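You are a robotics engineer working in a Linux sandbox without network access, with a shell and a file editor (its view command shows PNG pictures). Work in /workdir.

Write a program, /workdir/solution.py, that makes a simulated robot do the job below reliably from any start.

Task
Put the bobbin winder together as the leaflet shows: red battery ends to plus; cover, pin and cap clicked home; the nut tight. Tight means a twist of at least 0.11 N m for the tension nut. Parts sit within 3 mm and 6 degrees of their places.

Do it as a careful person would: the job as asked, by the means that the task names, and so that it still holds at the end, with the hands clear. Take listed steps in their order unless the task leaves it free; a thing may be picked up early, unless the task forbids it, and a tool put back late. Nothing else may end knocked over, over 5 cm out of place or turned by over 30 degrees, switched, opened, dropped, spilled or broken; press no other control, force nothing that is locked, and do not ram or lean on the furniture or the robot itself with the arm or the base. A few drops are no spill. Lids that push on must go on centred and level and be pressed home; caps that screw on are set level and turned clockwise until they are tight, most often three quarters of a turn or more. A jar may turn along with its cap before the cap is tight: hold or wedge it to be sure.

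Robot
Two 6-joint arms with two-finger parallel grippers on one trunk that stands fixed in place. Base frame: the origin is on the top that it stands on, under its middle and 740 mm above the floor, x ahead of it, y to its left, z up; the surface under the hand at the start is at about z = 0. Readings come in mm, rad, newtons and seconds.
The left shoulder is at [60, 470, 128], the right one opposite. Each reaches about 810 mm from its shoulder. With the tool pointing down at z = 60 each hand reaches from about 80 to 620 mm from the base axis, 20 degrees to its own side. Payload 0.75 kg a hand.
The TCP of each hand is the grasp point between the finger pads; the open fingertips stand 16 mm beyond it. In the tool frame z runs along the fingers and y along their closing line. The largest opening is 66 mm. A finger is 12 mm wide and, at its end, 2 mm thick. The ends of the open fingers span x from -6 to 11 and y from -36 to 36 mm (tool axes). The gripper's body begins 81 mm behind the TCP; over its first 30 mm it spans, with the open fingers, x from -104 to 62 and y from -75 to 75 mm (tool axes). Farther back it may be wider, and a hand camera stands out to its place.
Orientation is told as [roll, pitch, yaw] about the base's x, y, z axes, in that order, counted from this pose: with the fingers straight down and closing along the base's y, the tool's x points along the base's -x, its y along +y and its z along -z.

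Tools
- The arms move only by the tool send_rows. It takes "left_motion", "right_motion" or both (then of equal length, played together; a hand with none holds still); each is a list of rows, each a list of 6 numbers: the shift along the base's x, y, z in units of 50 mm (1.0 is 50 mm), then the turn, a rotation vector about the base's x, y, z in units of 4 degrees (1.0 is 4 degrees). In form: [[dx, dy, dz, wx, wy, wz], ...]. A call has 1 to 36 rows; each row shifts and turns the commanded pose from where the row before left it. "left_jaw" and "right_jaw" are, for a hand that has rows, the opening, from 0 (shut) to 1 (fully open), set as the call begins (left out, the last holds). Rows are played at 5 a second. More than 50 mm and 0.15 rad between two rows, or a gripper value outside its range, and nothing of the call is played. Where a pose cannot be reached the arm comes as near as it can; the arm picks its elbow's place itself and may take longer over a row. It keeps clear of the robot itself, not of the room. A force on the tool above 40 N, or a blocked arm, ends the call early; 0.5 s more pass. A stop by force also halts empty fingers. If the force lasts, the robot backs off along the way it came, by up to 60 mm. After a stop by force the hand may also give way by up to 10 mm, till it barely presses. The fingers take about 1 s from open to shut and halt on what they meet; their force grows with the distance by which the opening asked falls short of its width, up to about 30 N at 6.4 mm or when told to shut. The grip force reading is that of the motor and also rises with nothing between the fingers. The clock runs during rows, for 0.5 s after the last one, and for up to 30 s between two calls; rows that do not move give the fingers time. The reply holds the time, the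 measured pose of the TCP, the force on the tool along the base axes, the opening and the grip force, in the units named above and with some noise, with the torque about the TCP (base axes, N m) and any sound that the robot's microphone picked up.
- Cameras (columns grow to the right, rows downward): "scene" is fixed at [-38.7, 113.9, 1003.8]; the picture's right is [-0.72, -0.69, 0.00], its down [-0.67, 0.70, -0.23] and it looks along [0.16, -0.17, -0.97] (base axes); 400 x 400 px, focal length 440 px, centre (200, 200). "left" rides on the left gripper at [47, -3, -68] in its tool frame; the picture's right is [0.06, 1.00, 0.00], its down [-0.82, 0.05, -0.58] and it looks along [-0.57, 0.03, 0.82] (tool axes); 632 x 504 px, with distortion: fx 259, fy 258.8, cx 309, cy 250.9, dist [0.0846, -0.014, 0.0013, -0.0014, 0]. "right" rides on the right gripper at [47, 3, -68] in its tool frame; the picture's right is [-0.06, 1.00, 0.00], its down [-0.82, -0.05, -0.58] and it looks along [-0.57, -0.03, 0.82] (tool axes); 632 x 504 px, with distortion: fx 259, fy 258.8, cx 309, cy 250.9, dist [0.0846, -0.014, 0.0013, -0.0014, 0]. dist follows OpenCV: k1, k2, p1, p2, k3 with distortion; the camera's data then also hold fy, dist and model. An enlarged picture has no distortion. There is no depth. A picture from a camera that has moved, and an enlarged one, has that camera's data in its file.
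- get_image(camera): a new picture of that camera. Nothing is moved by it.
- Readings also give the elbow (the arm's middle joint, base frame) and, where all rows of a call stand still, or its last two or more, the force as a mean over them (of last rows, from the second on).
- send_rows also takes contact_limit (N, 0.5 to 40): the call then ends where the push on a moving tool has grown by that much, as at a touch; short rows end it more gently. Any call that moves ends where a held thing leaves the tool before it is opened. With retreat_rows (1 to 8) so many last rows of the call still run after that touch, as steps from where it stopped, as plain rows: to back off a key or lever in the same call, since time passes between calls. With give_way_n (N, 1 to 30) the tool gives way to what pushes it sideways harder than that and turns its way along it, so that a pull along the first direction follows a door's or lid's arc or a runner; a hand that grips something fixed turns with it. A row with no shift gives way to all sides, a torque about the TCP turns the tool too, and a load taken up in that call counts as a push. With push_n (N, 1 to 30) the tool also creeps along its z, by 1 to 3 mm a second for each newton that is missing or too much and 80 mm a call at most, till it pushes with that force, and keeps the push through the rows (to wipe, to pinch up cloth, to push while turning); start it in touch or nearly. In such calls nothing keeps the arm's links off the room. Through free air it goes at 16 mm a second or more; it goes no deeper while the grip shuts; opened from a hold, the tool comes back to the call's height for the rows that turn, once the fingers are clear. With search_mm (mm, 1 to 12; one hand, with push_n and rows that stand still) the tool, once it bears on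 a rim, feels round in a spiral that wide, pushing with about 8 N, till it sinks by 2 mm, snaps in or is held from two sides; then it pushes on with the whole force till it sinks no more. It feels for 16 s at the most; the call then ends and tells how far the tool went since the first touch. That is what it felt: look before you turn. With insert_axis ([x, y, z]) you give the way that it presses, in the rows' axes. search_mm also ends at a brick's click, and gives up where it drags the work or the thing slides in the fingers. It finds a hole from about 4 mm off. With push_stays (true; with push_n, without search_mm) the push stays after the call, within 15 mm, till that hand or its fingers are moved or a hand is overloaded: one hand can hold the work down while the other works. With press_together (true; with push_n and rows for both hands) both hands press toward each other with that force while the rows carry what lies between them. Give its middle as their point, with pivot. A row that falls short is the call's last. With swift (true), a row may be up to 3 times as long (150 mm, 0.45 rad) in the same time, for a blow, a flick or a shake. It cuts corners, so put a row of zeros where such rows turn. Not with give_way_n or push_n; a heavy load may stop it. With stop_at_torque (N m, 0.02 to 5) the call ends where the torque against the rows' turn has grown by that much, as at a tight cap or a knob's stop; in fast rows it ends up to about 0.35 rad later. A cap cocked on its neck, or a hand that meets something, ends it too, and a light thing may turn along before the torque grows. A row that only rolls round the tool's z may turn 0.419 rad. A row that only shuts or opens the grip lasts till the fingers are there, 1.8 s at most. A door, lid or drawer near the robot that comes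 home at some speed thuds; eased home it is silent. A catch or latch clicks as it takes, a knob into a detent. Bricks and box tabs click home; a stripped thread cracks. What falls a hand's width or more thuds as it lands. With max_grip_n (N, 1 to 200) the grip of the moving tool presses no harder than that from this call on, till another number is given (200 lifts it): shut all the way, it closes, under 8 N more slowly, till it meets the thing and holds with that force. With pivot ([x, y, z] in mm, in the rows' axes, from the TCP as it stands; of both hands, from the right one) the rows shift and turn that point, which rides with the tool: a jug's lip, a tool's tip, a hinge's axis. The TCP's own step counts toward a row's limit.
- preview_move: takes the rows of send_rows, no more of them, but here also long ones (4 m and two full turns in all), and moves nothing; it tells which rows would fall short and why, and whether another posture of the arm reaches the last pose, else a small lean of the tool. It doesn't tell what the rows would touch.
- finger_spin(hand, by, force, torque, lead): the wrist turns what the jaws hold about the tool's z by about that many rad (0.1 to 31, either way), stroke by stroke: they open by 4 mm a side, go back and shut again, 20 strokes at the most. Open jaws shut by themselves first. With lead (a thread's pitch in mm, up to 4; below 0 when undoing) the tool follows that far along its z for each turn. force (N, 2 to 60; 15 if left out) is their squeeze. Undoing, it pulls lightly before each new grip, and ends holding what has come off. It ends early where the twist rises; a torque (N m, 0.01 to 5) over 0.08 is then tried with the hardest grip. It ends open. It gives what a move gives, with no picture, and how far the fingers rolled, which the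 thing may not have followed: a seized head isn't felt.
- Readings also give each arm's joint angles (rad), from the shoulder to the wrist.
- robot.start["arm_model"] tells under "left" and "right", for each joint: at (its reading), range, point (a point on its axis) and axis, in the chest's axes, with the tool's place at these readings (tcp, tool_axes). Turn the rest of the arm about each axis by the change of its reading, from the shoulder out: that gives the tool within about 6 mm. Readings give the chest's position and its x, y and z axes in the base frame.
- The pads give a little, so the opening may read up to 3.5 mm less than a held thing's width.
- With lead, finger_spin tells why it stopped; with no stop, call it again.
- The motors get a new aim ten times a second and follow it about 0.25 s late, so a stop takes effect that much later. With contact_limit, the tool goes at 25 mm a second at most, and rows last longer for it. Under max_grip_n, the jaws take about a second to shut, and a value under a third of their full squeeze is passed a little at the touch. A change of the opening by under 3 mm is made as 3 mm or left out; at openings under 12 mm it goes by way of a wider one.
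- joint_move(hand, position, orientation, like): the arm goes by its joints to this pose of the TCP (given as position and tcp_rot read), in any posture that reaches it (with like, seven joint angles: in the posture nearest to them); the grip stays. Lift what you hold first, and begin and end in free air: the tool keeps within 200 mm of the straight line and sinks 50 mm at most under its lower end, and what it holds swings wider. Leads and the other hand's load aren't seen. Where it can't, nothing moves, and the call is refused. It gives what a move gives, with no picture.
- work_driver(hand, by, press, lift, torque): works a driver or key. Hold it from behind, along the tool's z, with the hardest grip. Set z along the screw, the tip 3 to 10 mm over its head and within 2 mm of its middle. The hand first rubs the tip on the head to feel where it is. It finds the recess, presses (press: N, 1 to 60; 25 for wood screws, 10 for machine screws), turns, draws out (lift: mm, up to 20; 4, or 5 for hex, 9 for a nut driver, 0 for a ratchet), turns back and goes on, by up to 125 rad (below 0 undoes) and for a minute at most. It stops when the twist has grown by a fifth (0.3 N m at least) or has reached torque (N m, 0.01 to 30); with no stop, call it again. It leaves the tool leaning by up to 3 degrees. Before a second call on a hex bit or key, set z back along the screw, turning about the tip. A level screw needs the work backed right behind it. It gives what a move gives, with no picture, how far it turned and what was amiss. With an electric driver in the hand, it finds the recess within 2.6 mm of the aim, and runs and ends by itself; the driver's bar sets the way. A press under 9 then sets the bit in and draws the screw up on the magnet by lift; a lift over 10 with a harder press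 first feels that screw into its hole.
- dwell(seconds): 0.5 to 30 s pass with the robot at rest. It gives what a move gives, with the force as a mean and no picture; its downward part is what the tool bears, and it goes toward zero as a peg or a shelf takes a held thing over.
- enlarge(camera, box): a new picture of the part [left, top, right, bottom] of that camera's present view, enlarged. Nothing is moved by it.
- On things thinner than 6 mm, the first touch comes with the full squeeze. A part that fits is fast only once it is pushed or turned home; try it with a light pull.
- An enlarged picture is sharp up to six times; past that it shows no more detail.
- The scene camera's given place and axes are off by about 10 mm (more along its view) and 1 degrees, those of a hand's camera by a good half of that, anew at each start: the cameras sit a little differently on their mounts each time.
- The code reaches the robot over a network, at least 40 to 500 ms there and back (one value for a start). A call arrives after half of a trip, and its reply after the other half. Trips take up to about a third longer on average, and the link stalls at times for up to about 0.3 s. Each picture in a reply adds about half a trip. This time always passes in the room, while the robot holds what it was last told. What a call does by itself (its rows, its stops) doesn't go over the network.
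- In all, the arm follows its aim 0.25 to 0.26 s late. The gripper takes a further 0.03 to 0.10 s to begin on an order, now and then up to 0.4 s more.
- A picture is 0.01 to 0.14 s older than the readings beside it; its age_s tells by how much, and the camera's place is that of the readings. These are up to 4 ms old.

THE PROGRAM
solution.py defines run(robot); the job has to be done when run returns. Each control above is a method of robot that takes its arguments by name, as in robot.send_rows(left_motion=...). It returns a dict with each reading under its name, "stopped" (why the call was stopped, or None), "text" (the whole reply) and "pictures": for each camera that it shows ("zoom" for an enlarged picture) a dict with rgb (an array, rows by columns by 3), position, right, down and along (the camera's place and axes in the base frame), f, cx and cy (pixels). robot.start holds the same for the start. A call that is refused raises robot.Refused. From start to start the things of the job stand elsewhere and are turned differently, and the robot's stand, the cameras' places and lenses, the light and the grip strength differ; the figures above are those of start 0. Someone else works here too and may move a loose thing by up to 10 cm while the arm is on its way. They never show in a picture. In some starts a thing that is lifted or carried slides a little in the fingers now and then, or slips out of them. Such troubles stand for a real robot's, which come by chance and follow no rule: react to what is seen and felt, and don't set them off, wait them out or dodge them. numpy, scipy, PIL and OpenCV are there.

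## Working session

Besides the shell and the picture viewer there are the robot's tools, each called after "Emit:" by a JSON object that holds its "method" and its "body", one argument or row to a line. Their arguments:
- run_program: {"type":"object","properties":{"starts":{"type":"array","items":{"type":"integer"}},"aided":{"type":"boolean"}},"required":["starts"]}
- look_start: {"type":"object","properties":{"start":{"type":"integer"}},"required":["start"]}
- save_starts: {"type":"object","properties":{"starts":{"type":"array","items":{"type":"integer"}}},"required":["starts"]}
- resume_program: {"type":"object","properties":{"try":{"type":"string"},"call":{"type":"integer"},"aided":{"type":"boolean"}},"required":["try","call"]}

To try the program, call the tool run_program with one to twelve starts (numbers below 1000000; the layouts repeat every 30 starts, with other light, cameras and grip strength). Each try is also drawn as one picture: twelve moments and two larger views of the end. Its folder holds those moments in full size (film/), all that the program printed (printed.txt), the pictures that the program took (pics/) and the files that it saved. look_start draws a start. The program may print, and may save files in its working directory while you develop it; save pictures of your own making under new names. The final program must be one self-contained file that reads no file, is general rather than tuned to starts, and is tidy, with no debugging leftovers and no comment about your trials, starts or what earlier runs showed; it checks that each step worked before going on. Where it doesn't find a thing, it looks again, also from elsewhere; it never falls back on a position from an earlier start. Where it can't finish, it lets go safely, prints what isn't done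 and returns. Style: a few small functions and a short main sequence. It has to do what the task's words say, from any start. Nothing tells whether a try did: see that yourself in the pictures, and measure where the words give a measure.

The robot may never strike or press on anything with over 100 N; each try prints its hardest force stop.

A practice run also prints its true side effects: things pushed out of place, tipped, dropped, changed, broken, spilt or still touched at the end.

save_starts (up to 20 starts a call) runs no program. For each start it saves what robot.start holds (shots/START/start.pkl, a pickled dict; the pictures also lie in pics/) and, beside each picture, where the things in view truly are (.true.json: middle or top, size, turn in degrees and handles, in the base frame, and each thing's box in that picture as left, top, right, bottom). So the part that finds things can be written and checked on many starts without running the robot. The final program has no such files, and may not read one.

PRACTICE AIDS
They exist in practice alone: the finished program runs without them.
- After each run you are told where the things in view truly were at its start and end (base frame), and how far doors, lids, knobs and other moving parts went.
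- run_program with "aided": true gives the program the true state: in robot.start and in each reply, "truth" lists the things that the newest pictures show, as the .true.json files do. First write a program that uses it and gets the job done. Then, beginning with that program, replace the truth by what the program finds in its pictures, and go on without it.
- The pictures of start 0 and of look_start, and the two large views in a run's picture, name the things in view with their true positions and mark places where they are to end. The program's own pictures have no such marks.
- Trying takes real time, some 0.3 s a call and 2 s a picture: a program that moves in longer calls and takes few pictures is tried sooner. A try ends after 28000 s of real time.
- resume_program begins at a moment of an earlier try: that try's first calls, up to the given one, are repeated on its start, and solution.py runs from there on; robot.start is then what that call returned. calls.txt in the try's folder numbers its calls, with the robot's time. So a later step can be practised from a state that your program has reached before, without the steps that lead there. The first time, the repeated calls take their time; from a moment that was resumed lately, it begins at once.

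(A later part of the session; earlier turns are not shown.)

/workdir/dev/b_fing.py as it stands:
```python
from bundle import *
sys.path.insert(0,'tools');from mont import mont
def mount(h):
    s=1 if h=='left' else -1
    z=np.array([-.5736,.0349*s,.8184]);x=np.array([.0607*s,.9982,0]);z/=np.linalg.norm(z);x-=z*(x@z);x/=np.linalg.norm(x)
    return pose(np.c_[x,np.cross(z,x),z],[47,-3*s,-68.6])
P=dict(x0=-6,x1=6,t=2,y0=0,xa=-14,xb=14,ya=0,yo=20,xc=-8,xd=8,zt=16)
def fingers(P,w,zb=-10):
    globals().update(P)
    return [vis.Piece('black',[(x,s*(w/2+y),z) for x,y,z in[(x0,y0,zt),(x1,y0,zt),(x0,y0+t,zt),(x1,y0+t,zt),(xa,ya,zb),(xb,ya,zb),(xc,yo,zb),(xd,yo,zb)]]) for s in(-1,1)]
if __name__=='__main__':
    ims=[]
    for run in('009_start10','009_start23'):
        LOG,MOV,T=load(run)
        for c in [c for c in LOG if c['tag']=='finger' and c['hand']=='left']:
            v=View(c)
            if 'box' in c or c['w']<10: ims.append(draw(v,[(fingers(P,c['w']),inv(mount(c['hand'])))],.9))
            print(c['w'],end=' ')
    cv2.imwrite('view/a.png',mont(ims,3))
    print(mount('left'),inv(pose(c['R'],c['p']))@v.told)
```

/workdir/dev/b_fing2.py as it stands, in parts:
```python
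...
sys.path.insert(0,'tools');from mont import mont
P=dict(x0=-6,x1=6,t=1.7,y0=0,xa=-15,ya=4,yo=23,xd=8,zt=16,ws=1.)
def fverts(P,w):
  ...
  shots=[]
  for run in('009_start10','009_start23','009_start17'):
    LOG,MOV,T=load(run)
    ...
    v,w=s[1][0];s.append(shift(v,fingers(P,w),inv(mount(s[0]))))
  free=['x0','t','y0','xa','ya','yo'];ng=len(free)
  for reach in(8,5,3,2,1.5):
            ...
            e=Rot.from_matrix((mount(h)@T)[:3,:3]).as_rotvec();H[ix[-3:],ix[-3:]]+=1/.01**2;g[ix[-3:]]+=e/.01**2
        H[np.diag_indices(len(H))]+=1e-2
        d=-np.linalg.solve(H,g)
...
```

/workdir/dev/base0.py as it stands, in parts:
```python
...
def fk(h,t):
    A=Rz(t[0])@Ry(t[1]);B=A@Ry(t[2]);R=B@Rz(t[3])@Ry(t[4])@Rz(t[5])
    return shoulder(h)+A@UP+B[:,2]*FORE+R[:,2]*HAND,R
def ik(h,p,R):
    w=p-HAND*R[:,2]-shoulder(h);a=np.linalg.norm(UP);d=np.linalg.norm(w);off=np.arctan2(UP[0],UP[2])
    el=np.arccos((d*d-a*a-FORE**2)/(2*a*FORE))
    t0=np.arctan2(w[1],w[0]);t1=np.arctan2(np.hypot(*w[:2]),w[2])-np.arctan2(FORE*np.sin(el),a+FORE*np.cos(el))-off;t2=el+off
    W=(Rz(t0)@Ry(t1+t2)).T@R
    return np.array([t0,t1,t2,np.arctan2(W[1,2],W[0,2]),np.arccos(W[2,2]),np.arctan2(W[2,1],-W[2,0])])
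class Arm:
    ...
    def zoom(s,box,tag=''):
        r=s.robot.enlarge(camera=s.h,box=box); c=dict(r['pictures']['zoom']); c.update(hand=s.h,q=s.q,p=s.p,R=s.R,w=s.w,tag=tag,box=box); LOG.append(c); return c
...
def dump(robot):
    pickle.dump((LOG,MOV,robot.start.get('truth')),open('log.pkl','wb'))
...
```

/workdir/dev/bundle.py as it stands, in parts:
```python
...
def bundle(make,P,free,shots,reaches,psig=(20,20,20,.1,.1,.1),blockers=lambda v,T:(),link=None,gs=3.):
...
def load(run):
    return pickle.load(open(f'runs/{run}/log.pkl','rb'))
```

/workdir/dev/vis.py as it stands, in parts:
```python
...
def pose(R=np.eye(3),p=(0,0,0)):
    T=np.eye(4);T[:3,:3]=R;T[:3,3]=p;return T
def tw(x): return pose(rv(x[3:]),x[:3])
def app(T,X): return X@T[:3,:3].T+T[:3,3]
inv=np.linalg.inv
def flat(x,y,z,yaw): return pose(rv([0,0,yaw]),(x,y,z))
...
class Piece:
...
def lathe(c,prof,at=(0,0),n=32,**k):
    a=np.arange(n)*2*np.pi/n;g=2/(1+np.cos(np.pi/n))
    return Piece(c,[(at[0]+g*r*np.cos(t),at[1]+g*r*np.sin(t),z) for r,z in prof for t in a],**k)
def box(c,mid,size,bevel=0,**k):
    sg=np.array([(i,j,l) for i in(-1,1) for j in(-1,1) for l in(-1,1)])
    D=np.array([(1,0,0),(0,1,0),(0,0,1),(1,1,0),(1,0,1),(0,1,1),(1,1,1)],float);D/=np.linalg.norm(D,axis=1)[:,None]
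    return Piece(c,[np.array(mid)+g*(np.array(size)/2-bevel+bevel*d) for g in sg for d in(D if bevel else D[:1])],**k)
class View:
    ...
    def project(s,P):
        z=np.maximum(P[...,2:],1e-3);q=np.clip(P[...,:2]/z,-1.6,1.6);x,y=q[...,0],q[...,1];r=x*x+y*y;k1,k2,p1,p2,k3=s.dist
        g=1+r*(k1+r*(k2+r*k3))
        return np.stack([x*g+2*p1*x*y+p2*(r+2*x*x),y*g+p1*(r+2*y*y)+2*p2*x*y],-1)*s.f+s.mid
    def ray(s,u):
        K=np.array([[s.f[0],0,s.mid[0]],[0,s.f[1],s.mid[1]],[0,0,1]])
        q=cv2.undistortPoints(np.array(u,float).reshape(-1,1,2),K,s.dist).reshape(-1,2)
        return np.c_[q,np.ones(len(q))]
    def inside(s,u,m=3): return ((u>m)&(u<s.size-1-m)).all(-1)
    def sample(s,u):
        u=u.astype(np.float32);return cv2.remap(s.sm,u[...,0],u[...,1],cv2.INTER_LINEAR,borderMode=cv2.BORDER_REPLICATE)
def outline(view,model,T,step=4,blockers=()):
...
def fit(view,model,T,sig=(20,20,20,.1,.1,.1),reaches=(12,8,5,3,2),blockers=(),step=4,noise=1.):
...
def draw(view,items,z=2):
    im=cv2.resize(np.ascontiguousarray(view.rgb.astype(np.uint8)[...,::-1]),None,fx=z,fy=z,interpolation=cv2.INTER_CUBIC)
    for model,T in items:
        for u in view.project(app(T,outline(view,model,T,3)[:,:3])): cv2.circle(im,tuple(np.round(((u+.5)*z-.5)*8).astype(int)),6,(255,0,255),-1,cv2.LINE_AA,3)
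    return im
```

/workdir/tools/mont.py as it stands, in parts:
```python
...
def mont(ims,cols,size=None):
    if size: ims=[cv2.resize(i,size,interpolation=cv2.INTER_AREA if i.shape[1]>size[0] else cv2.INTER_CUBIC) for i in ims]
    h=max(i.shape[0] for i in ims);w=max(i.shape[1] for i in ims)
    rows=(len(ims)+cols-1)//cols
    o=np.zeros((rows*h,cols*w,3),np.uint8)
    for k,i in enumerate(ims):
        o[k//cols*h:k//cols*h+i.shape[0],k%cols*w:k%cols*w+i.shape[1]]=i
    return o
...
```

View /workdir/view/a.png

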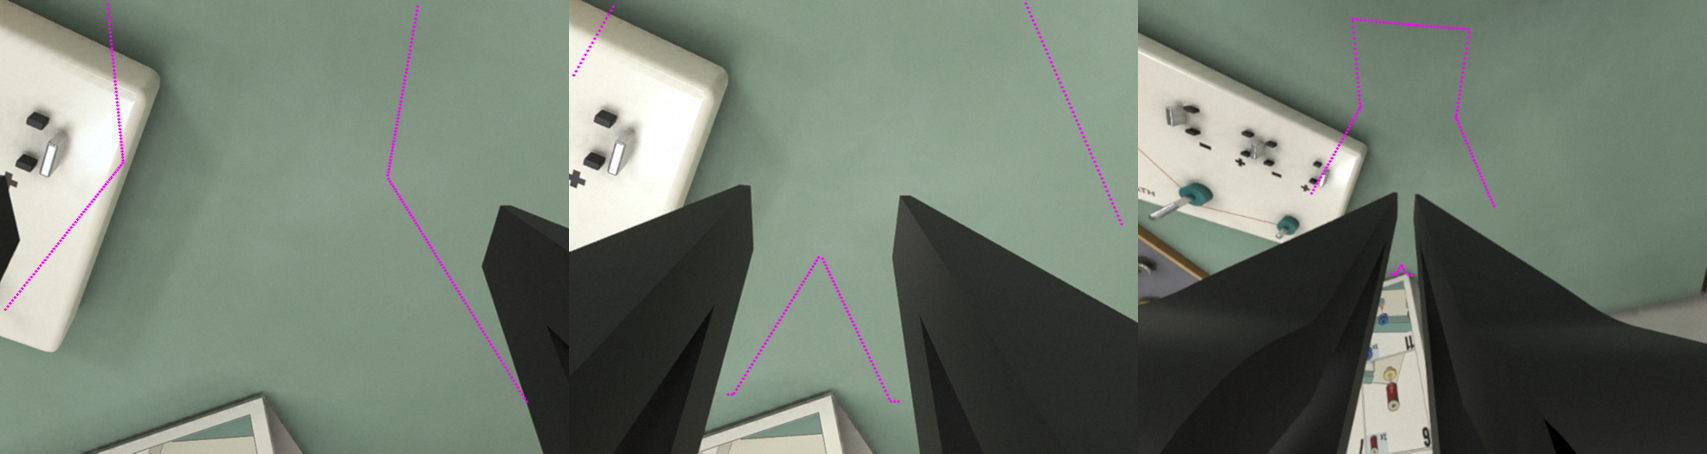

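```bash
cd /workdir; cat > dev/b_fing3.py <<'E'
from bundle import *
from b_fing import mount
for run in('009_start10','009_start23','009_start17'):
    LOG,MOV,T=load(run)
    for h in('left','right'):
      for c in [c for c in LOG if c['tag']=='finger' and c['hand']==h and 'box' in c]:
        v=View(c);g=cv2.GaussianBlur(v.rgb[...,1],(0,0),1);m=(g<(np.median(g[:100])+g[g<60].mean())/2*.85).astype(np.uint8)
        out=[]
        for k in sorted(cv2.findContours(m,cv2.RETR_EXTERNAL,cv2.CHAIN_APPROX_NONE)[0],key=cv2.contourArea)[-2:]:
            p=cv2.approxPolyDP(k,1.5,True)[:,0].astype(float);p=p[v.inside(p,3)&(p[:,1]<400)]
            if not len(p): continue
            Rw=inv(View(LOG[LOG.index(c)-1] if False else c).told[:3,:3])
            M=inv(pose(c['R'],c['p']))@v.told
            d=v.ray(p)@M[:3,:3].T;X=M[:3,3]+d*((16-M[2,3])/d[:,2])[:,None]
            out.append(np.round(X[np.argsort(-X[:,0])][:4,:2],1).tolist())
        print(run,h,c['w'],out)
E
python3 dev/b_fing3.py
```

```text
009_start10 left 66.0 [[[3.9, -42.4], [3.0, -42.5], [2.6, -41.9], [2.4, -42.7]], [[3.3, 37.9], [3.2, 36.2], [-8.9, 36.3]]]
009_start10 left 20.1 [[[3.5, -17.3], [3.5, -15.4], [-0.4, -25.7], [-1.3, -26.7]], [[3.3, 10.3], [3.2, 8.8], [-8.9, 8.8]]]
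009_start10 right 66.0 [[[10.8, 38.8], [10.6, 36.8], [10.4, 40.3], [9.9, 40.8]], [[10.1, -35.4], [10.0, -33.9], [-0.8, -33.9]]]
009_start10 right 20.1 [[[10.6, -9.3], [10.6, -10.8], [4.7, -9.0], [-0.7, -9.2]], [[16.3, 41.8], [10.9, 13.9], [10.7, 12.3], [3.0, 33.2]]]
009_start23 left 65.9 [[[7.2, 39.7], [7.1, 38.3], [-4.3, 38.4]], [[7.3, -37.8], [7.2, -36.4], [-4.1, -36.4]]]
009_start23 left 19.8 [[[7.5, 12.5], [7.3, 14.3], [7.2, 12.2], [-1.3, 12.2]], [[7.7, -10.6], [7.6, -12.2], [3.1, -21.7], [-0.1, -27.7]]]
009_start23 right 65.9 [[[19.7, -36.8], [19.6, -35.2], [9.8, -35.3], [8.9, -35.6]], [[19.2, 36.2], [19.1, 34.7], [16.6, 34.3], [9.1, 34.2]]]
009_start23 right 19.8 [[[19.4, -12.7], [19.3, -11.0], [8.4, -11.3]], [[29.1, 36.7], [19.2, 12.4], [19.2, 10.3], [15.6, 26.1]]]
009_start17 left 65.9 [[[3.6, -33.0], [3.5, -31.8], [-6.6, -31.8]], [[3.2, 35.1], [3.1, 37.0], [-6.6, 35.1]]]
009_start17 left 19.8 [[[2.9, 13.0], [2.8, 11.7], [-7.6, 11.8]], [[3.1, -8.7], [2.9, -10.5], [-3.1, -23.6], [-3.8, -23.7]]]
009_start17 right 65.9 [[[8.0, 32.3], [7.9, 30.7], [-0.6, 30.4], [-9.4, 34.1]], [[8.0, -30.3], [8.0, -28.9], [-1.3, -29.1]]]
009_start17 right 19.8 [[[8.2, -9.3], [8.1, -8.1], [-0.8, -8.1]], [[23.8, 38.7], [8.3, 11.3], [8.2, 9.4], [7.1, 8.1]]]
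```

```bash
cd /workdir; sed -i "s/free=\['x0','t','y0','xa','ya','yo'\]/free=['xa','ya','yo']/; s/x0=-6,x1=6,t=1.7,y0=0,xa=-15,ya=4,yo=23/x0=-5.1,x1=5.1,t=1.5,y0=.1,xa=-12,ya=2,yo=21/; s/H\[np.diag_indices(len(H))\]+=1e-2/H[np.diag_indices(len(H))]+=1/" dev/b_fing2.py; python3 dev/b_fing2.py
```

```text
{'x0': -5.1, 'x1': 5.1, 't': 1.5, 'y0': 0.1, 'xa': -12.684, 'ya': 2.064, 'yo': 22.04, 'xd': 8.0, 'zt': 16.0, 'ws': 1.0} [0.16 0.25 0.35]
left [ 44.69  -3.09 -68.08  -0.02  -0.1    0.12] [4.54 3.19 6.92 0.17 0.11 0.25] [ 35.34  -9.59 -83.48  -0.42  -0.36  -0.59] [ 53.97   4.95 -55.34   0.39   0.21   0.52] [[ 41.94   0.98 -55.41  -0.01  -0.07   0.16]
 [ 40.17  -3.8  -60.21  -0.06  -0.1   -0.05]
 [ 47.83  -4.55 -69.15   0.21  -0.36   0.31]]
right [ 43.55   3.03 -68.76   0.01  -0.06  -0.05] [4.78 3.49 5.68 0.17 0.1  0.27] [ 31.63  -3.09 -80.93  -0.31  -0.26  -0.55] [ 51.36   9.86 -58.79   0.41   0.27   0.55] [[ 39.84   2.35 -63.3   -0.27  -0.07  -0.33]
 [ 31.96   2.84 -63.83  -0.01   0.02   0.37]
 [ 48.2    2.28 -78.15   0.12  -0.08   0.12]]
```

View /workdir/view/a.png

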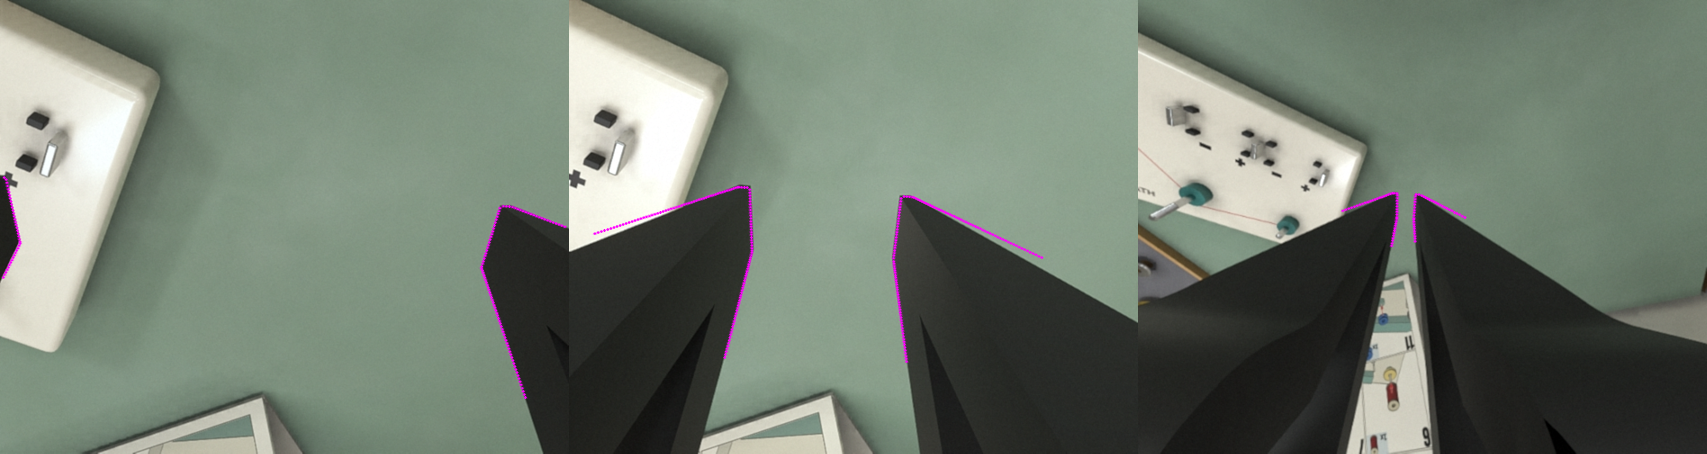

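```bash
cd /workdir; sed -i "s/free=\['xa','ya','yo'\]/free=['xa','ya','yo','xd']/; s/x0=-5.1,x1=5.1,t=1.5,y0=.1,xa=-12,ya=2,yo=21,xd=8/x0=-2.6,x1=7.6,t=1.5,y0=.1,xa=-10,ya=2,yo=18,xd=9/" dev/b_fing2.py; echo "  pickle.dump([(s[0],s[2]) for s in shots[:6]],open('dev/mounts.pkl','wb'))" >> dev/b_fing2.py; python3 dev/b_fing2.py | grep -v '^ \['
cat > dev/models.py <<'E'
from vis import *
def body():
    H=36
    m=[box('white',(0,0,18),(240,140,36),4),lathe('teal',[(11,36),(11,49.4),(10.4,50)],(-80.2,10)),lathe('teal',[(10,36),(10,46)],(-5,-34)),lathe('teal',[(9,36),(9,46)],(75,-34)),
       lathe('metal',[(3,46),(3,82.5),(2,84)],(-5,-34)),lathe('metal',[(3,46),(3,60.5),(2,62)],(75,-34))]
    m+=[box('black',(40+a,36+b,39.5),(5.8,2.9,7),.4) for a in(-47,-8.8,8.8,47) for b in(-9.15,9.15)]
    m+=[box('metal',(40+a,36,42),(4,14,12),.6) for a in(-55.8,0,55.8)]
    for a in(0,-55.8): m+=[box('black',(54.6+a,16.1,H),(8.1,3.5,.1)),box('black',(80.7+a,13.8,H),(7.8,2.7,.1)),box('black',(80.7+a,13.8,H),(2.7,7.8,.1))]
    return m
def tray(TL=280,TW=260,rw=4,rh=13,**k):
    m=[box('wood',(0,s*(TW-rw)/2,(rh+8)/2),(TL,rw,rh-8)) for s in(-1,1)]+[box('wood',(s*(TL-rw)/2,0,(rh+8)/2),(rw,TW,rh-8)) for s in(-1,1)]
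    m+=[box('wood',(0,s*(TW-.1)/2,4),(TL,.1,8)) for s in(-1,1)]+[box('wood',(s*(TL-.1)/2,0,4),(.1,TW,8)) for s in(-1,1)]+[box('grey',(0,0,3.9),(TL-1,TW-1,7.8),seen=False)]
    return m
E
cat > dev/b_tray2.py <<'E'
from bundle import *
import b_tray,models
sys.path.insert(0,'tools');from mont import mont
P=pickle.load(open('dev/Ptray.pkl','rb'));P.update(rw=4,rh=13,rz1=22,dz1=20,bz1=25,bz0=14,dz0=16,rz0=15)
def make(P): return models.tray(**P)+b_tray.make(P,False)[5:]
shots=[];model=make(P)
for run in('008_start24','009_start10','009_start23'):
    LOG,MOV,T=load(run);B=[t for t in T if 'tray' in t['name']][0];TB=flat(*B['centre'][:2],0,np.radians(B['yaw']));D=np.eye(4)
    for i,c in enumerate(LOG):
        if c['hand']!='right' or 'box' in c or c['tag']=='finger': continue
        v=View(c);T1,q,_=max([fit(v,model,pose(p=d)@D@inv(v.told)@TB,reaches=(20,15,8,5,3),step=10) for d in[(0,0,0),(12,0,0),(-12,0,0),(0,12,0),(0,-12,0)]],key=lambda a:a[1]);T1,q,_=fit(v,model,T1,reaches=(5,3,2));print(f'{q:.2f}',end=' ')
        if q>.5: shots.append([[v]+([View(LOG[i+1])] if i+1<len(LOG) and 'box' in LOG[i+1] else []),T1]);D=T1@inv(TB)@v.told
import json,glob
vs=[]
for f in sorted(glob.glob('runs/004_start8/pics/*zoom.png'))[2:]:
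    c=json.load(open(f[:-3]+'json'));c['rgb']=cv2.imread(f)[...,::-1];vs.append(View(c))
v=vs[1];TB=flat(194,-140,0,-np.pi/2)
T1,q,_=max([fit(v,model,pose(p=(a,b,0))@inv(v.told)@TB,sig=(20,20,20,.02,.02,.02),reaches=(20,15,8,5,3),step=10) for a in range(-24,25,8) for b in range(-24,25,8)],key=lambda a:a[1]);print(q)
shots.append([vs,T1])
P=bundle(make,P,'TL TW rw rh hr hh pr ph crl crw crh crg rr rz0 rz1 dr dr2 dz0 dz1 br bz0 bz1 bf pinr pinz ar a0 a1 a2'.split(),shots,(4,3,2,2,1.5),gs=1)
m=make(P)
cv2.imwrite('view/a.png',mont([draw(v,[(m,shots[-1][1])],1.4) for v in vs[1:]],3))
E
time python3 dev/b_tray2.py
```

```text
{'x0': -2.6, 'x1': 7.6, 't': 1.5, 'y0': 0.1, 'xa': -10.254, 'ya': 1.957, 'yo': 15.135, 'xd': 11.72, 'zt': 16.0, 'ws': 1.0} [0.15 0.22 0.34]
left [ 47.13  -3.08 -68.05  -0.04  -0.03   0.14] [4.56 3.24 6.92 0.17 0.08 0.25] [ 37.97  -9.83 -83.45  -0.47  -0.14  -0.5 ] [ 56.56   5.19 -55.31   0.44   0.23   0.63] [[ 44.24   0.84 -55.36  -0.05  -0.06   0.35]
right [ 45.99   3.   -68.7    0.01  -0.01  -0.03] [4.66 3.58 5.74 0.17 0.12 0.28] [ 34.71  -3.29 -80.97  -0.35  -0.13  -0.48] [ 54.03   9.72 -59.     0.39   0.63   0.61] [[ 42.44   2.51 -63.14  -0.31   0.13  -0.44]
0.68 0.67 0.73 0.66 0.79 0.52 0.54 0.96 0.56 0.68 0.57 0.38 0.21 0.36 0.26 0.34 0.37 0.37 0.39 0.31 0.20 0.25 0.25 0.32 0.37 0.66 0.23 0.37 0.28 0.21 0.26 0.61 0.59 0.64 0.54 0.52 0.61 0.64 0.62 0.63 0.53 0.5033144710350672
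TL=279.42(0.07) TW=258.94(0.07) rw=4.53(0.03) rh=11.41(0.06) hr=10.57(0.04) hh=24.11(0.17) pr=2.46(0.03) ph=14.27(0.14) crl=29.80(0.07) crw=4.81(0.04) crh=10.71(0.08) crg=9.00(0.02) rr=22.82(0.02) rz0=14.95(0.08) rz1=22.64(0.07) dr=11.26(0.04) dr2=11.07(0.03) dz0=16.39(0.09) dz1=20.34(0.06) br=12.74(0.04) bz0=14.72(0.15) bz1=25.06(0.11) bf=0.81(0.25) pinr=3.74(0.02) pinz=105.50(0.17) ar=7.03(0.01) a0=-114.83(0.05) a1=-81.84(0.04) a2=-66.07(0.05)
mad ['0.10', '0.15', '0.18', '0.15', '0.12', '0.35', '0.10', '0.31', '0.20', '0.38', '0.22', '0.17', '0.17', '0.19', '0.26', '0.14', '0.19', '0.29', '0.19', '0.24', '0.17', '0.16', '0.16', '0.23', '0.15', '0.21', '0.17', '0.24', '0.14']
real	0m47.671s
user	0m51.028s
sys	0m0.238s
```

View /workdir/view/a.png

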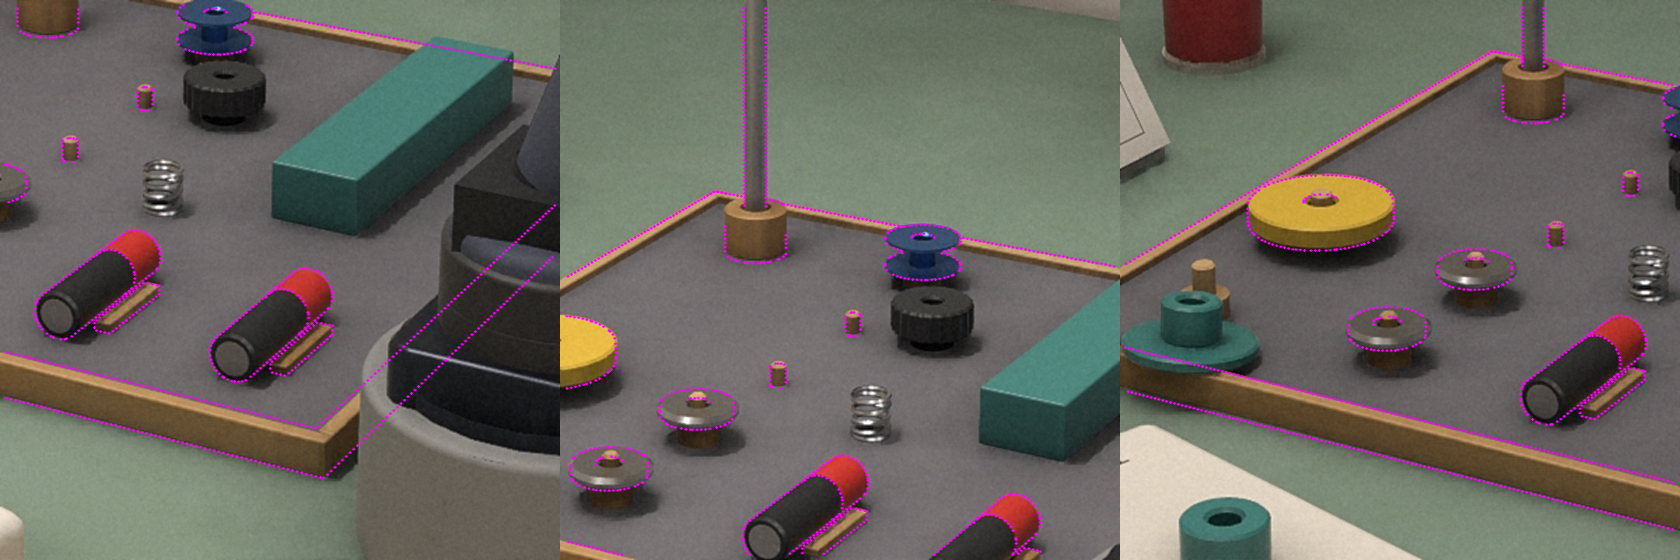

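```bash
cd /workdir
cat > dev/cal.py <<'E'
from bundle import *
import models,b_tray
from b_fing2 import fingers
from b_fing import mount
import base0
P=pickle.load(open('dev/Ptray.pkl','rb'));P.update(rw=4,rh=12,rz1=22,dz1=20,bz1=25,bz0=14,dz0=16,rz0=15,pr=2.5)
TRAY=models.tray(rh=12)+b_tray.make(P,False)[5:];BODY=models.body()
FP={'x0': -2.6, 'x1': 7.6, 't': 1.5, 'y0': 0.1, 'xa': -10.254, 'ya': 1.957, 'yo': 15.135, 'xd': 11.72, 'zt': 16.0, 'ws': 1.0}
def fblock(w): return [Piece('black',[(x,s*(w/2+y),z) for x,y,z in[(-3.5,-.5,17),(8.5,-.5,17),(8.5,2.5,17),(-32,3,-75),(30,3,-75),(25,50,-75),(-20,50,-75)]]) for s in(-1,1)]
def search(v,model,T,G,d):
    S=outline(v,model,T,12);S=S[S[:,6:9].any(1)];S=S[::max(1,len(S)//150)]
    u=v.project(app(T,S[:,:3]));n=v.project(app(T,S[:,:3]+S[:,3:6]*.1))-u;n/=np.linalg.norm(n,axis=1)[:,None]
    M=np.array([T@tw(g) for g in G]);U=v.project(np.einsum('kij,nj->kni',M[:,:3,:3],S[:,:3])+M[:,None,:3,3])
    sc=(np.clip(((np.log(v.sample(U-d*n)+12)-np.log(v.sample(U+d*n)+12))*S[:,6:9]).sum(2),-.2,.2)*v.inside(U)).mean(1)
    return M[np.argsort(-sc)[:40:8]]
G=[(x,y,0,0,0,a) for x in range(-42,43,3) for y in range(-42,43,3) for a in np.radians([-4,-2,0,2,4])]
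OUT={}
mounts=pickle.load(open('dev/mounts.pkl','rb'))
for ri,run in enumerate(('009_start10','009_start23','009_start17')):
    LOG,MOV,T=load(run)
    for hi,(h,model,name) in enumerate((('left',BODY,'body'),('right',TRAY,'tray'))):
        B=[t for t in T if name in t['name']][0];TB=flat(*B['centre'][:2],0,np.radians(B['yaw']));Tf=mounts[ri*2+hi][1];o=[]
        for c in LOG:
            if c['hand']!=h or c['tag']!='cal': continue
            v=View(c);bl=[(fblock(66),Tf)];tool=v.told@inv(mount(h))
            T1,q,_=max([fit(v,model,M,reaches=(12,8,5,3),step=10,blockers=bl) for M in search(v,model,Tf@inv(tool)@TB,G,3)],key=lambda a:a[1])
            T1,q,i=fit(v,model,T1,reaches=(4,2,2),blockers=bl);true=TB@inv(T1)@Tf
            print(f'{q:.2f}',end=' ')
            if q>.6: o.append(dict(tool=tool,true=true,T=T1,H=i['H'],c={k:x for k,x in c.items() if k not in('rgb','truth')},Tf=Tf,TB=TB))
        OUT[run,h]=o;print()
        for a in o[:6]: print('   ',a['tool'][:3,3],a['true'][:3,3]-a['tool'][:3,3],np.degrees(Rot.from_matrix(a['true'][:3,:3]@a['tool'][:3,:3].T).as_rotvec()))
pickle.dump(OUT,open('dev/cal.pkl','wb'))
E
time python3 dev/cal.py
```

```text
0.92 0.92 0.93 0.91 0.90 0.93 0.96 0.91 0.89 0.91 0.89 0.88 0.91 0.89 0.89 
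    [193.34 180.42 155.84] [-2.5  -1.51 -1.24] [-0.15 -0.05  2.31]
    [195.59 176.27 144.74] [-2.47 -1.28 -1.24] [-0.22 -0.03  2.31]
    [203.7  187.47 147.72] [-2.65 -1.35 -1.37] [-0.18 -0.09  2.31]
    [227.27 188.84 134.18] [-3.28 -1.79 -1.44] [-0.77  0.14  2.37]
    [307.2  204.71 161.69] [-1.68 -2.09 -0.74] [-0.55  0.47  2.28]
    [217.98 228.5  159.02] [-3.08 -2.55 -0.81] [-0.84  0.22  2.35]
0.70 0.73 0.67 0.76 0.50 0.80 0.81 0.83 0.77 0.78 0.79 0.79 0.77 0.81 0.76 
    [349.73 -83.73 190.27] [ 5.89 -2.11 -0.65] [-4.21 -3.61  3.59]
    [350.44 -82.65 179.23] [ 5.62 -2.07 -0.55] [-4.21 -3.71  3.77]
    [357.95 -72.87 189.96] [ 4.96 -1.95 -0.65] [-4.14 -3.82  3.37]
    [ 303.22 -119.41  132.74] [ 9.16 -3.66  1.17] [-3.96 -3.4   4.92]
    [ 294.4  -192.62  184.65] [ 8.87 -1.48  2.01] [-4.53 -3.05  4.49]
    [ 292.42 -195.01  171.34] [ 8.87 -1.32  2.21] [-4.65 -2.94  4.63]
0.87 0.87 0.90 0.91 0.98 0.88 0.83 0.79 0.89 0.90 0.89 0.89 0.91 0.88 0.91 
    [184.26 229.3  159.23] [-2.07 -0.66  1.11] [-1.09  0.91 -1.62]
    [185.33 226.35 147.55] [-1.77 -1.33  1.1 ] [-1.03  0.9  -1.64]
    [191.4  235.87 151.84] [-1.79 -1.16  1.27] [-1.18  0.9  -1.63]
    [196.39 166.35 174.1 ] [-1.74 -0.52  2.09] [-1.04  0.86 -1.72]
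    [258.15 225.38 127.2 ] [-0.16  0.25  0.78] [-0.51 -0.06 -1.68]
    [170.54 252.37 152.5 ] [-1.46  0.96  2.44] [-0.36  0.37 -1.68]
0.66 0.68 0.69 0.72 0.77 0.77 0.76 0.76 0.72 0.70 0.64 0.61 0.67 0.72 0.67 
    [ 340.56 -144.45  165.93] [ 3.9 -5.8  1.8] [-2.29  0.76 -2.31]
    [ 340.92 -143.74  153.78] [ 3.92 -5.98  1.84] [-2.29  0.79 -2.28]
    [ 350.37 -134.01  166.33] [ 3.78 -5.46  1.7 ] [-2.26  0.77 -2.33]
    [ 245.08 -170.69  128.95] [ 4.44 -7.19 -0.79] [-2.56  0.89 -1.92]
    [ 346.75 -101.51  135.76] [ 3.15 -5.89  1.24] [-1.91 -0.04 -2.33]
    [ 274.09 -146.49  145.09] [ 4.78 -7.18  1.04] [-3.73  0.25 -1.88]
0.91 0.91 0.92 0.90 0.91 0.94 0.94 0.95 0.95 0.89 0.93 0.93 0.95 0.94 0.86 
    [328.07  90.43 138.09] [ 3.75  2.43 -2.07] [ 3.56 -1.23 -6.32]
    [329.84  87.74 127.78] [ 3.42  2.58 -2.13] [ 3.69 -1.17 -6.41]
    [336.12  97.89 129.95] [ 3.53  2.68 -1.63] [ 3.53 -1.06 -6.38]
    [254.71 105.24 161.14] [ 4.03  3.46 -3.31] [ 3.5  -2.33 -6.69]
    [229.14 192.1  150.25] [ 6.16  4.08 -1.43] [ 3.58 -1.64 -6.7 ]
    [253.06 192.65 135.3 ] [ 6.99  4.8  -0.63] [ 3.76 -1.33 -6.97]
0.78 0.74 0.75 0.52 0.79 0.81 0.79 0.77 0.77 0.80 0.85 0.87 0.85 0.83 0.80 
    [261.7  -61.93 139.86] [-3.2   6.79 -0.69] [ 1.94 -4.09  5.92]
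    [262.27 -59.97 130.2 ] [-4.13  6.82 -1.32] [ 2.11 -4.45  6.12]
    [270.26 -51.69 139.89] [-4.02  6.82 -1.13] [ 1.99 -4.4   5.9 ]
    [ 346.17 -164.08  147.79] [-1.04  8.29  1.97] [-1.09 -5.19  6.53]
    [ 238.07 -141.28  172.26] [-1.55  9.98  0.72] [ 0.39 -4.26  6.2 ]
    [ 238.24 -139.84  163.7 ] [-0.98  9.27  1.37] [ 0.48 -4.1   6.41]
real	1m14.592s
user	1m13.122s
sys	0m1.894s
```

```bash
cd /workdir; cat > dev/cal2.py <<'E'
from bundle import *
from base0 import fk,ik,shoulder
from scipy.optimize import least_squares
OUT=pickle.load(open('dev/cal.pkl','rb'))
def err(A,B): return np.r_[A[:3,3]-B[:3,3],Rot.from_matrix(A[:3,:3]@B[:3,:3].T).as_rotvec()]
def grav(t):
    a=t[1];b=a+t[2];c=b+t[4]
    return np.array([np.sin(a+.196),np.sin(b),np.sin(c)])
def variants(name,x,h,t,a):
    d=np.zeros(6);E=np.eye(4);B=flat(x[0],x[1],0,x[2]/300)
    x=x[3:]
    if 'j' in name: d+=x[:6]/300;x=x[6:]
    if 't' in name: E=tw(np.r_[x[:3],x[3:6]/100]);x=x[6:]
    if 'r' in name: E=tw(np.r_[0,0,0,x[:3]/100]);x=x[3:]
    if 'g' in name: g=grav(t);d[[1,1,2,4]]+=0;d[1]+=x[0]/300*g[0]+x[1]/300*g[1];d[2]+=x[2]/300*g[1];d[4]+=x[3]/100*g[2];x=x[4:]
    if 's' in name: d+=x[:6]/100*(t-tm);x=x[6:]
    if 'b' in name: d+=x[:6]/300*(ik(h,a['c']['cp'],a['c']['cR'])-t)/.01;x=x[6:]
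    p,R=fk(h,t+d);return B@pose(R,p)@E
N=dict(j=6,t=6,r=3,g=4,s=6,b=6)
for (run,h),o in OUT.items():
    th=[ik(h,a['tool'][:3,3],a['tool'][:3,:3]) for a in o];tm=np.mean(th,0);print(run,h)
    for name in('j','t','jr','jt','jtg','jts','jtb'):
        n=3+sum(N[k] for k in name)
        f=lambda x:np.r_[np.concatenate([err(variants(name,x,h,t,a),a['true'])*[1,1,1,150,150,150] for t,a in zip(th,o)]),x[:3]*.5,x[3:]*.03]
        s=least_squares(f,np.zeros(n),loss='soft_l1');r=s.fun[:-n].reshape(-1,6)/[1,1,1,2.618,2.618,2.618]
        print('  ',name.ljust(4),np.sqrt((r**2).mean(0)),np.round(s.x[3:],1) if name in('j','jt','jtg') else '')
E
python3 dev/cal2.py
```

```text
009_start10 left
   j    [0.56 0.48 0.21 0.21 0.21 0.07] [ -0.2   0.9  -0.   -2.9  -2.5 -10.1]
   t    [0.69 0.23 0.26 0.34 0.35 0.1 ] 
   jr   [0.54 0.49 0.18 0.07 0.16 0.07] 
   jt   [0.49 0.16 0.19 0.07 0.17 0.07] [-0.3  0.6  0.9 -2.4 -4.6 -1.   0.8 -0.1 -0.6  0.1  0.6 -3.1]
   jtg  [0.42 0.18 0.2  0.06 0.16 0.07] [ -0.2  -3.9  10.6  -2.5  -3.8  -1.    0.9   0.    0.5   0.1   0.6  -3.1   1.    4.1 -10.8  -0.8]
   jts  [0.3  0.24 0.2  0.04 0.16 0.09] 
   jtb  [0.47 0.15 0.19 0.07 0.17 0.07] 
009_start10 right
   j    [0.72 1.02 0.22 0.23 0.2  0.08] [  5.9  -0.5   1.1 -28.    5.6 -12.3]
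   t    [1.08 0.94 1.17 3.34 2.54 0.5 ] 
   jr   [0.74 1.02 0.22 0.23 0.17 0.09] 
   jt   [0.45 0.48 0.24 0.23 0.17 0.09] [  5.5   0.2   4.1 -27.8   1.4  -1.2   1.2   0.5  -4.1   0.2   0.1  -3.6]
   jtg  [0.53 0.51 0.2  0.22 0.17 0.09] [  6.1   1.    8.6 -27.9   1.1  -1.2   1.2   0.4  -5.    0.2   0.1  -3.5  -1.7   1.7  -6.1  -1.4]
   jts  [0.33 0.35 0.33 0.18 0.19 0.13] 
   jtb  [0.28 0.47 0.29 0.22 0.18 0.08] 
009_start23 left
   j    [0.4  0.65 0.92 0.19 0.29 0.07] [ 1.  -2.2  0.8 -4.3 -0.3 10.6]
   t    [0.35 0.33 0.77 0.79 0.38 0.07] 
   jr   [0.4  0.64 0.94 0.19 0.08 0.07] 
   jt   [0.15 0.29 0.87 0.19 0.09 0.07] [ 1.5 -1.5 -1.1 -4.3 -0.2  1.2  0.8 -0.3  1.  -0.2  0.5  3.5]
   jtg  [0.14 0.3  0.87 0.18 0.09 0.07] [ 1.5 -1.1  1.  -4.3  0.1  1.2  0.8 -0.3  1.2 -0.3  0.5  3.5 -0.1 -0.3 -2.4  0.4]
   jts  [0.14 0.24 0.89 0.18 0.08 0.05] 
   jtb  [0.15 0.29 0.86 0.17 0.08 0.07] 
009_start23 right
   j    [0.55 0.6  0.34 0.55 0.25 0.07] [-2.2 -0.  -0.4 -6.1 13.9 15.8]
   t    [0.74 0.69 0.82 1.07 1.59 0.17] 
   jr   [0.55 0.56 0.4  0.13 0.22 0.07] 
   jt   [0.45 0.48 0.46 0.13 0.22 0.06] [-1.1  0.7  2.2 -8.2  8.3  1.5  0.1  0.  -3.9 -0.7  1.2  4.6]
   jtg  [0.47 0.45 0.41 0.14 0.21 0.05] [-0.6  7.6  7.  -8.1  6.9  1.5  0.1 -0.  -5.6 -0.6  1.2  4.5 -1.6 -4.7 -5.3 -2.3]
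   jts  [0.51 0.51 0.43 0.12 0.19 0.05] 
   jtb  [0.43 0.48 0.48 0.13 0.22 0.05] 
009_start17 left
   j    [0.69 0.34 0.21 0.14 0.15 0.05] [-4.4  1.4  0.9 19.1  8.5 23.2]
   t    [0.83 0.54 0.92 2.14 1.59 0.33] 
   jr   [0.68 0.34 0.2  0.09 0.12 0.04] 
   jt   [0.43 0.31 0.19 0.09 0.13 0.04] [-4.3  1.4  0.9 19.2  7.3  2.3  0.8 -0.1 -0.1  0.2  0.4  7.1]
   jtg  [0.4  0.31 0.18 0.1  0.14 0.04] [-4.4  1.   2.8 19.1  6.7  2.3  0.8 -0.  -0.7  0.1  0.5  7.1 -0.4  1.  -1.9 -0.8]
   jts  [0.25 0.3  0.26 0.12 0.14 0.04] 
   jtb  [0.39 0.28 0.2  0.1  0.14 0.04] 
009_start17 right
   j    [0.58 1.55 0.41 0.6  0.19 0.07] [ 13.9   2.3  -3.6 -21.1 -12.9 -20. ]
   t    [0.86 1.35 1.07 2.23 2.1  0.42] 
   jr   [0.59 1.46 0.39 0.42 0.14 0.1 ] 
   jt   [0.44 0.86 0.35 0.42 0.14 0.09] [ 12.9   3.7  -8.  -19.2  -9.3  -2.1   1.5   0.6   2.4   0.5  -0.8  -6.5]
   jtg  [0.43 0.82 0.35 0.4  0.13 0.09] [ 13.4   3.   -0.7 -19.4  -7.8  -2.2   1.6   0.5   3.2   0.4  -0.8  -6.6  -1.    2.4 -10.1   0.6]
   jts  [0.44 0.73 0.42 0.4  0.13 0.08] 
   jtb  [0.41 0.86 0.28 0.4  0.15 0.06] 
```

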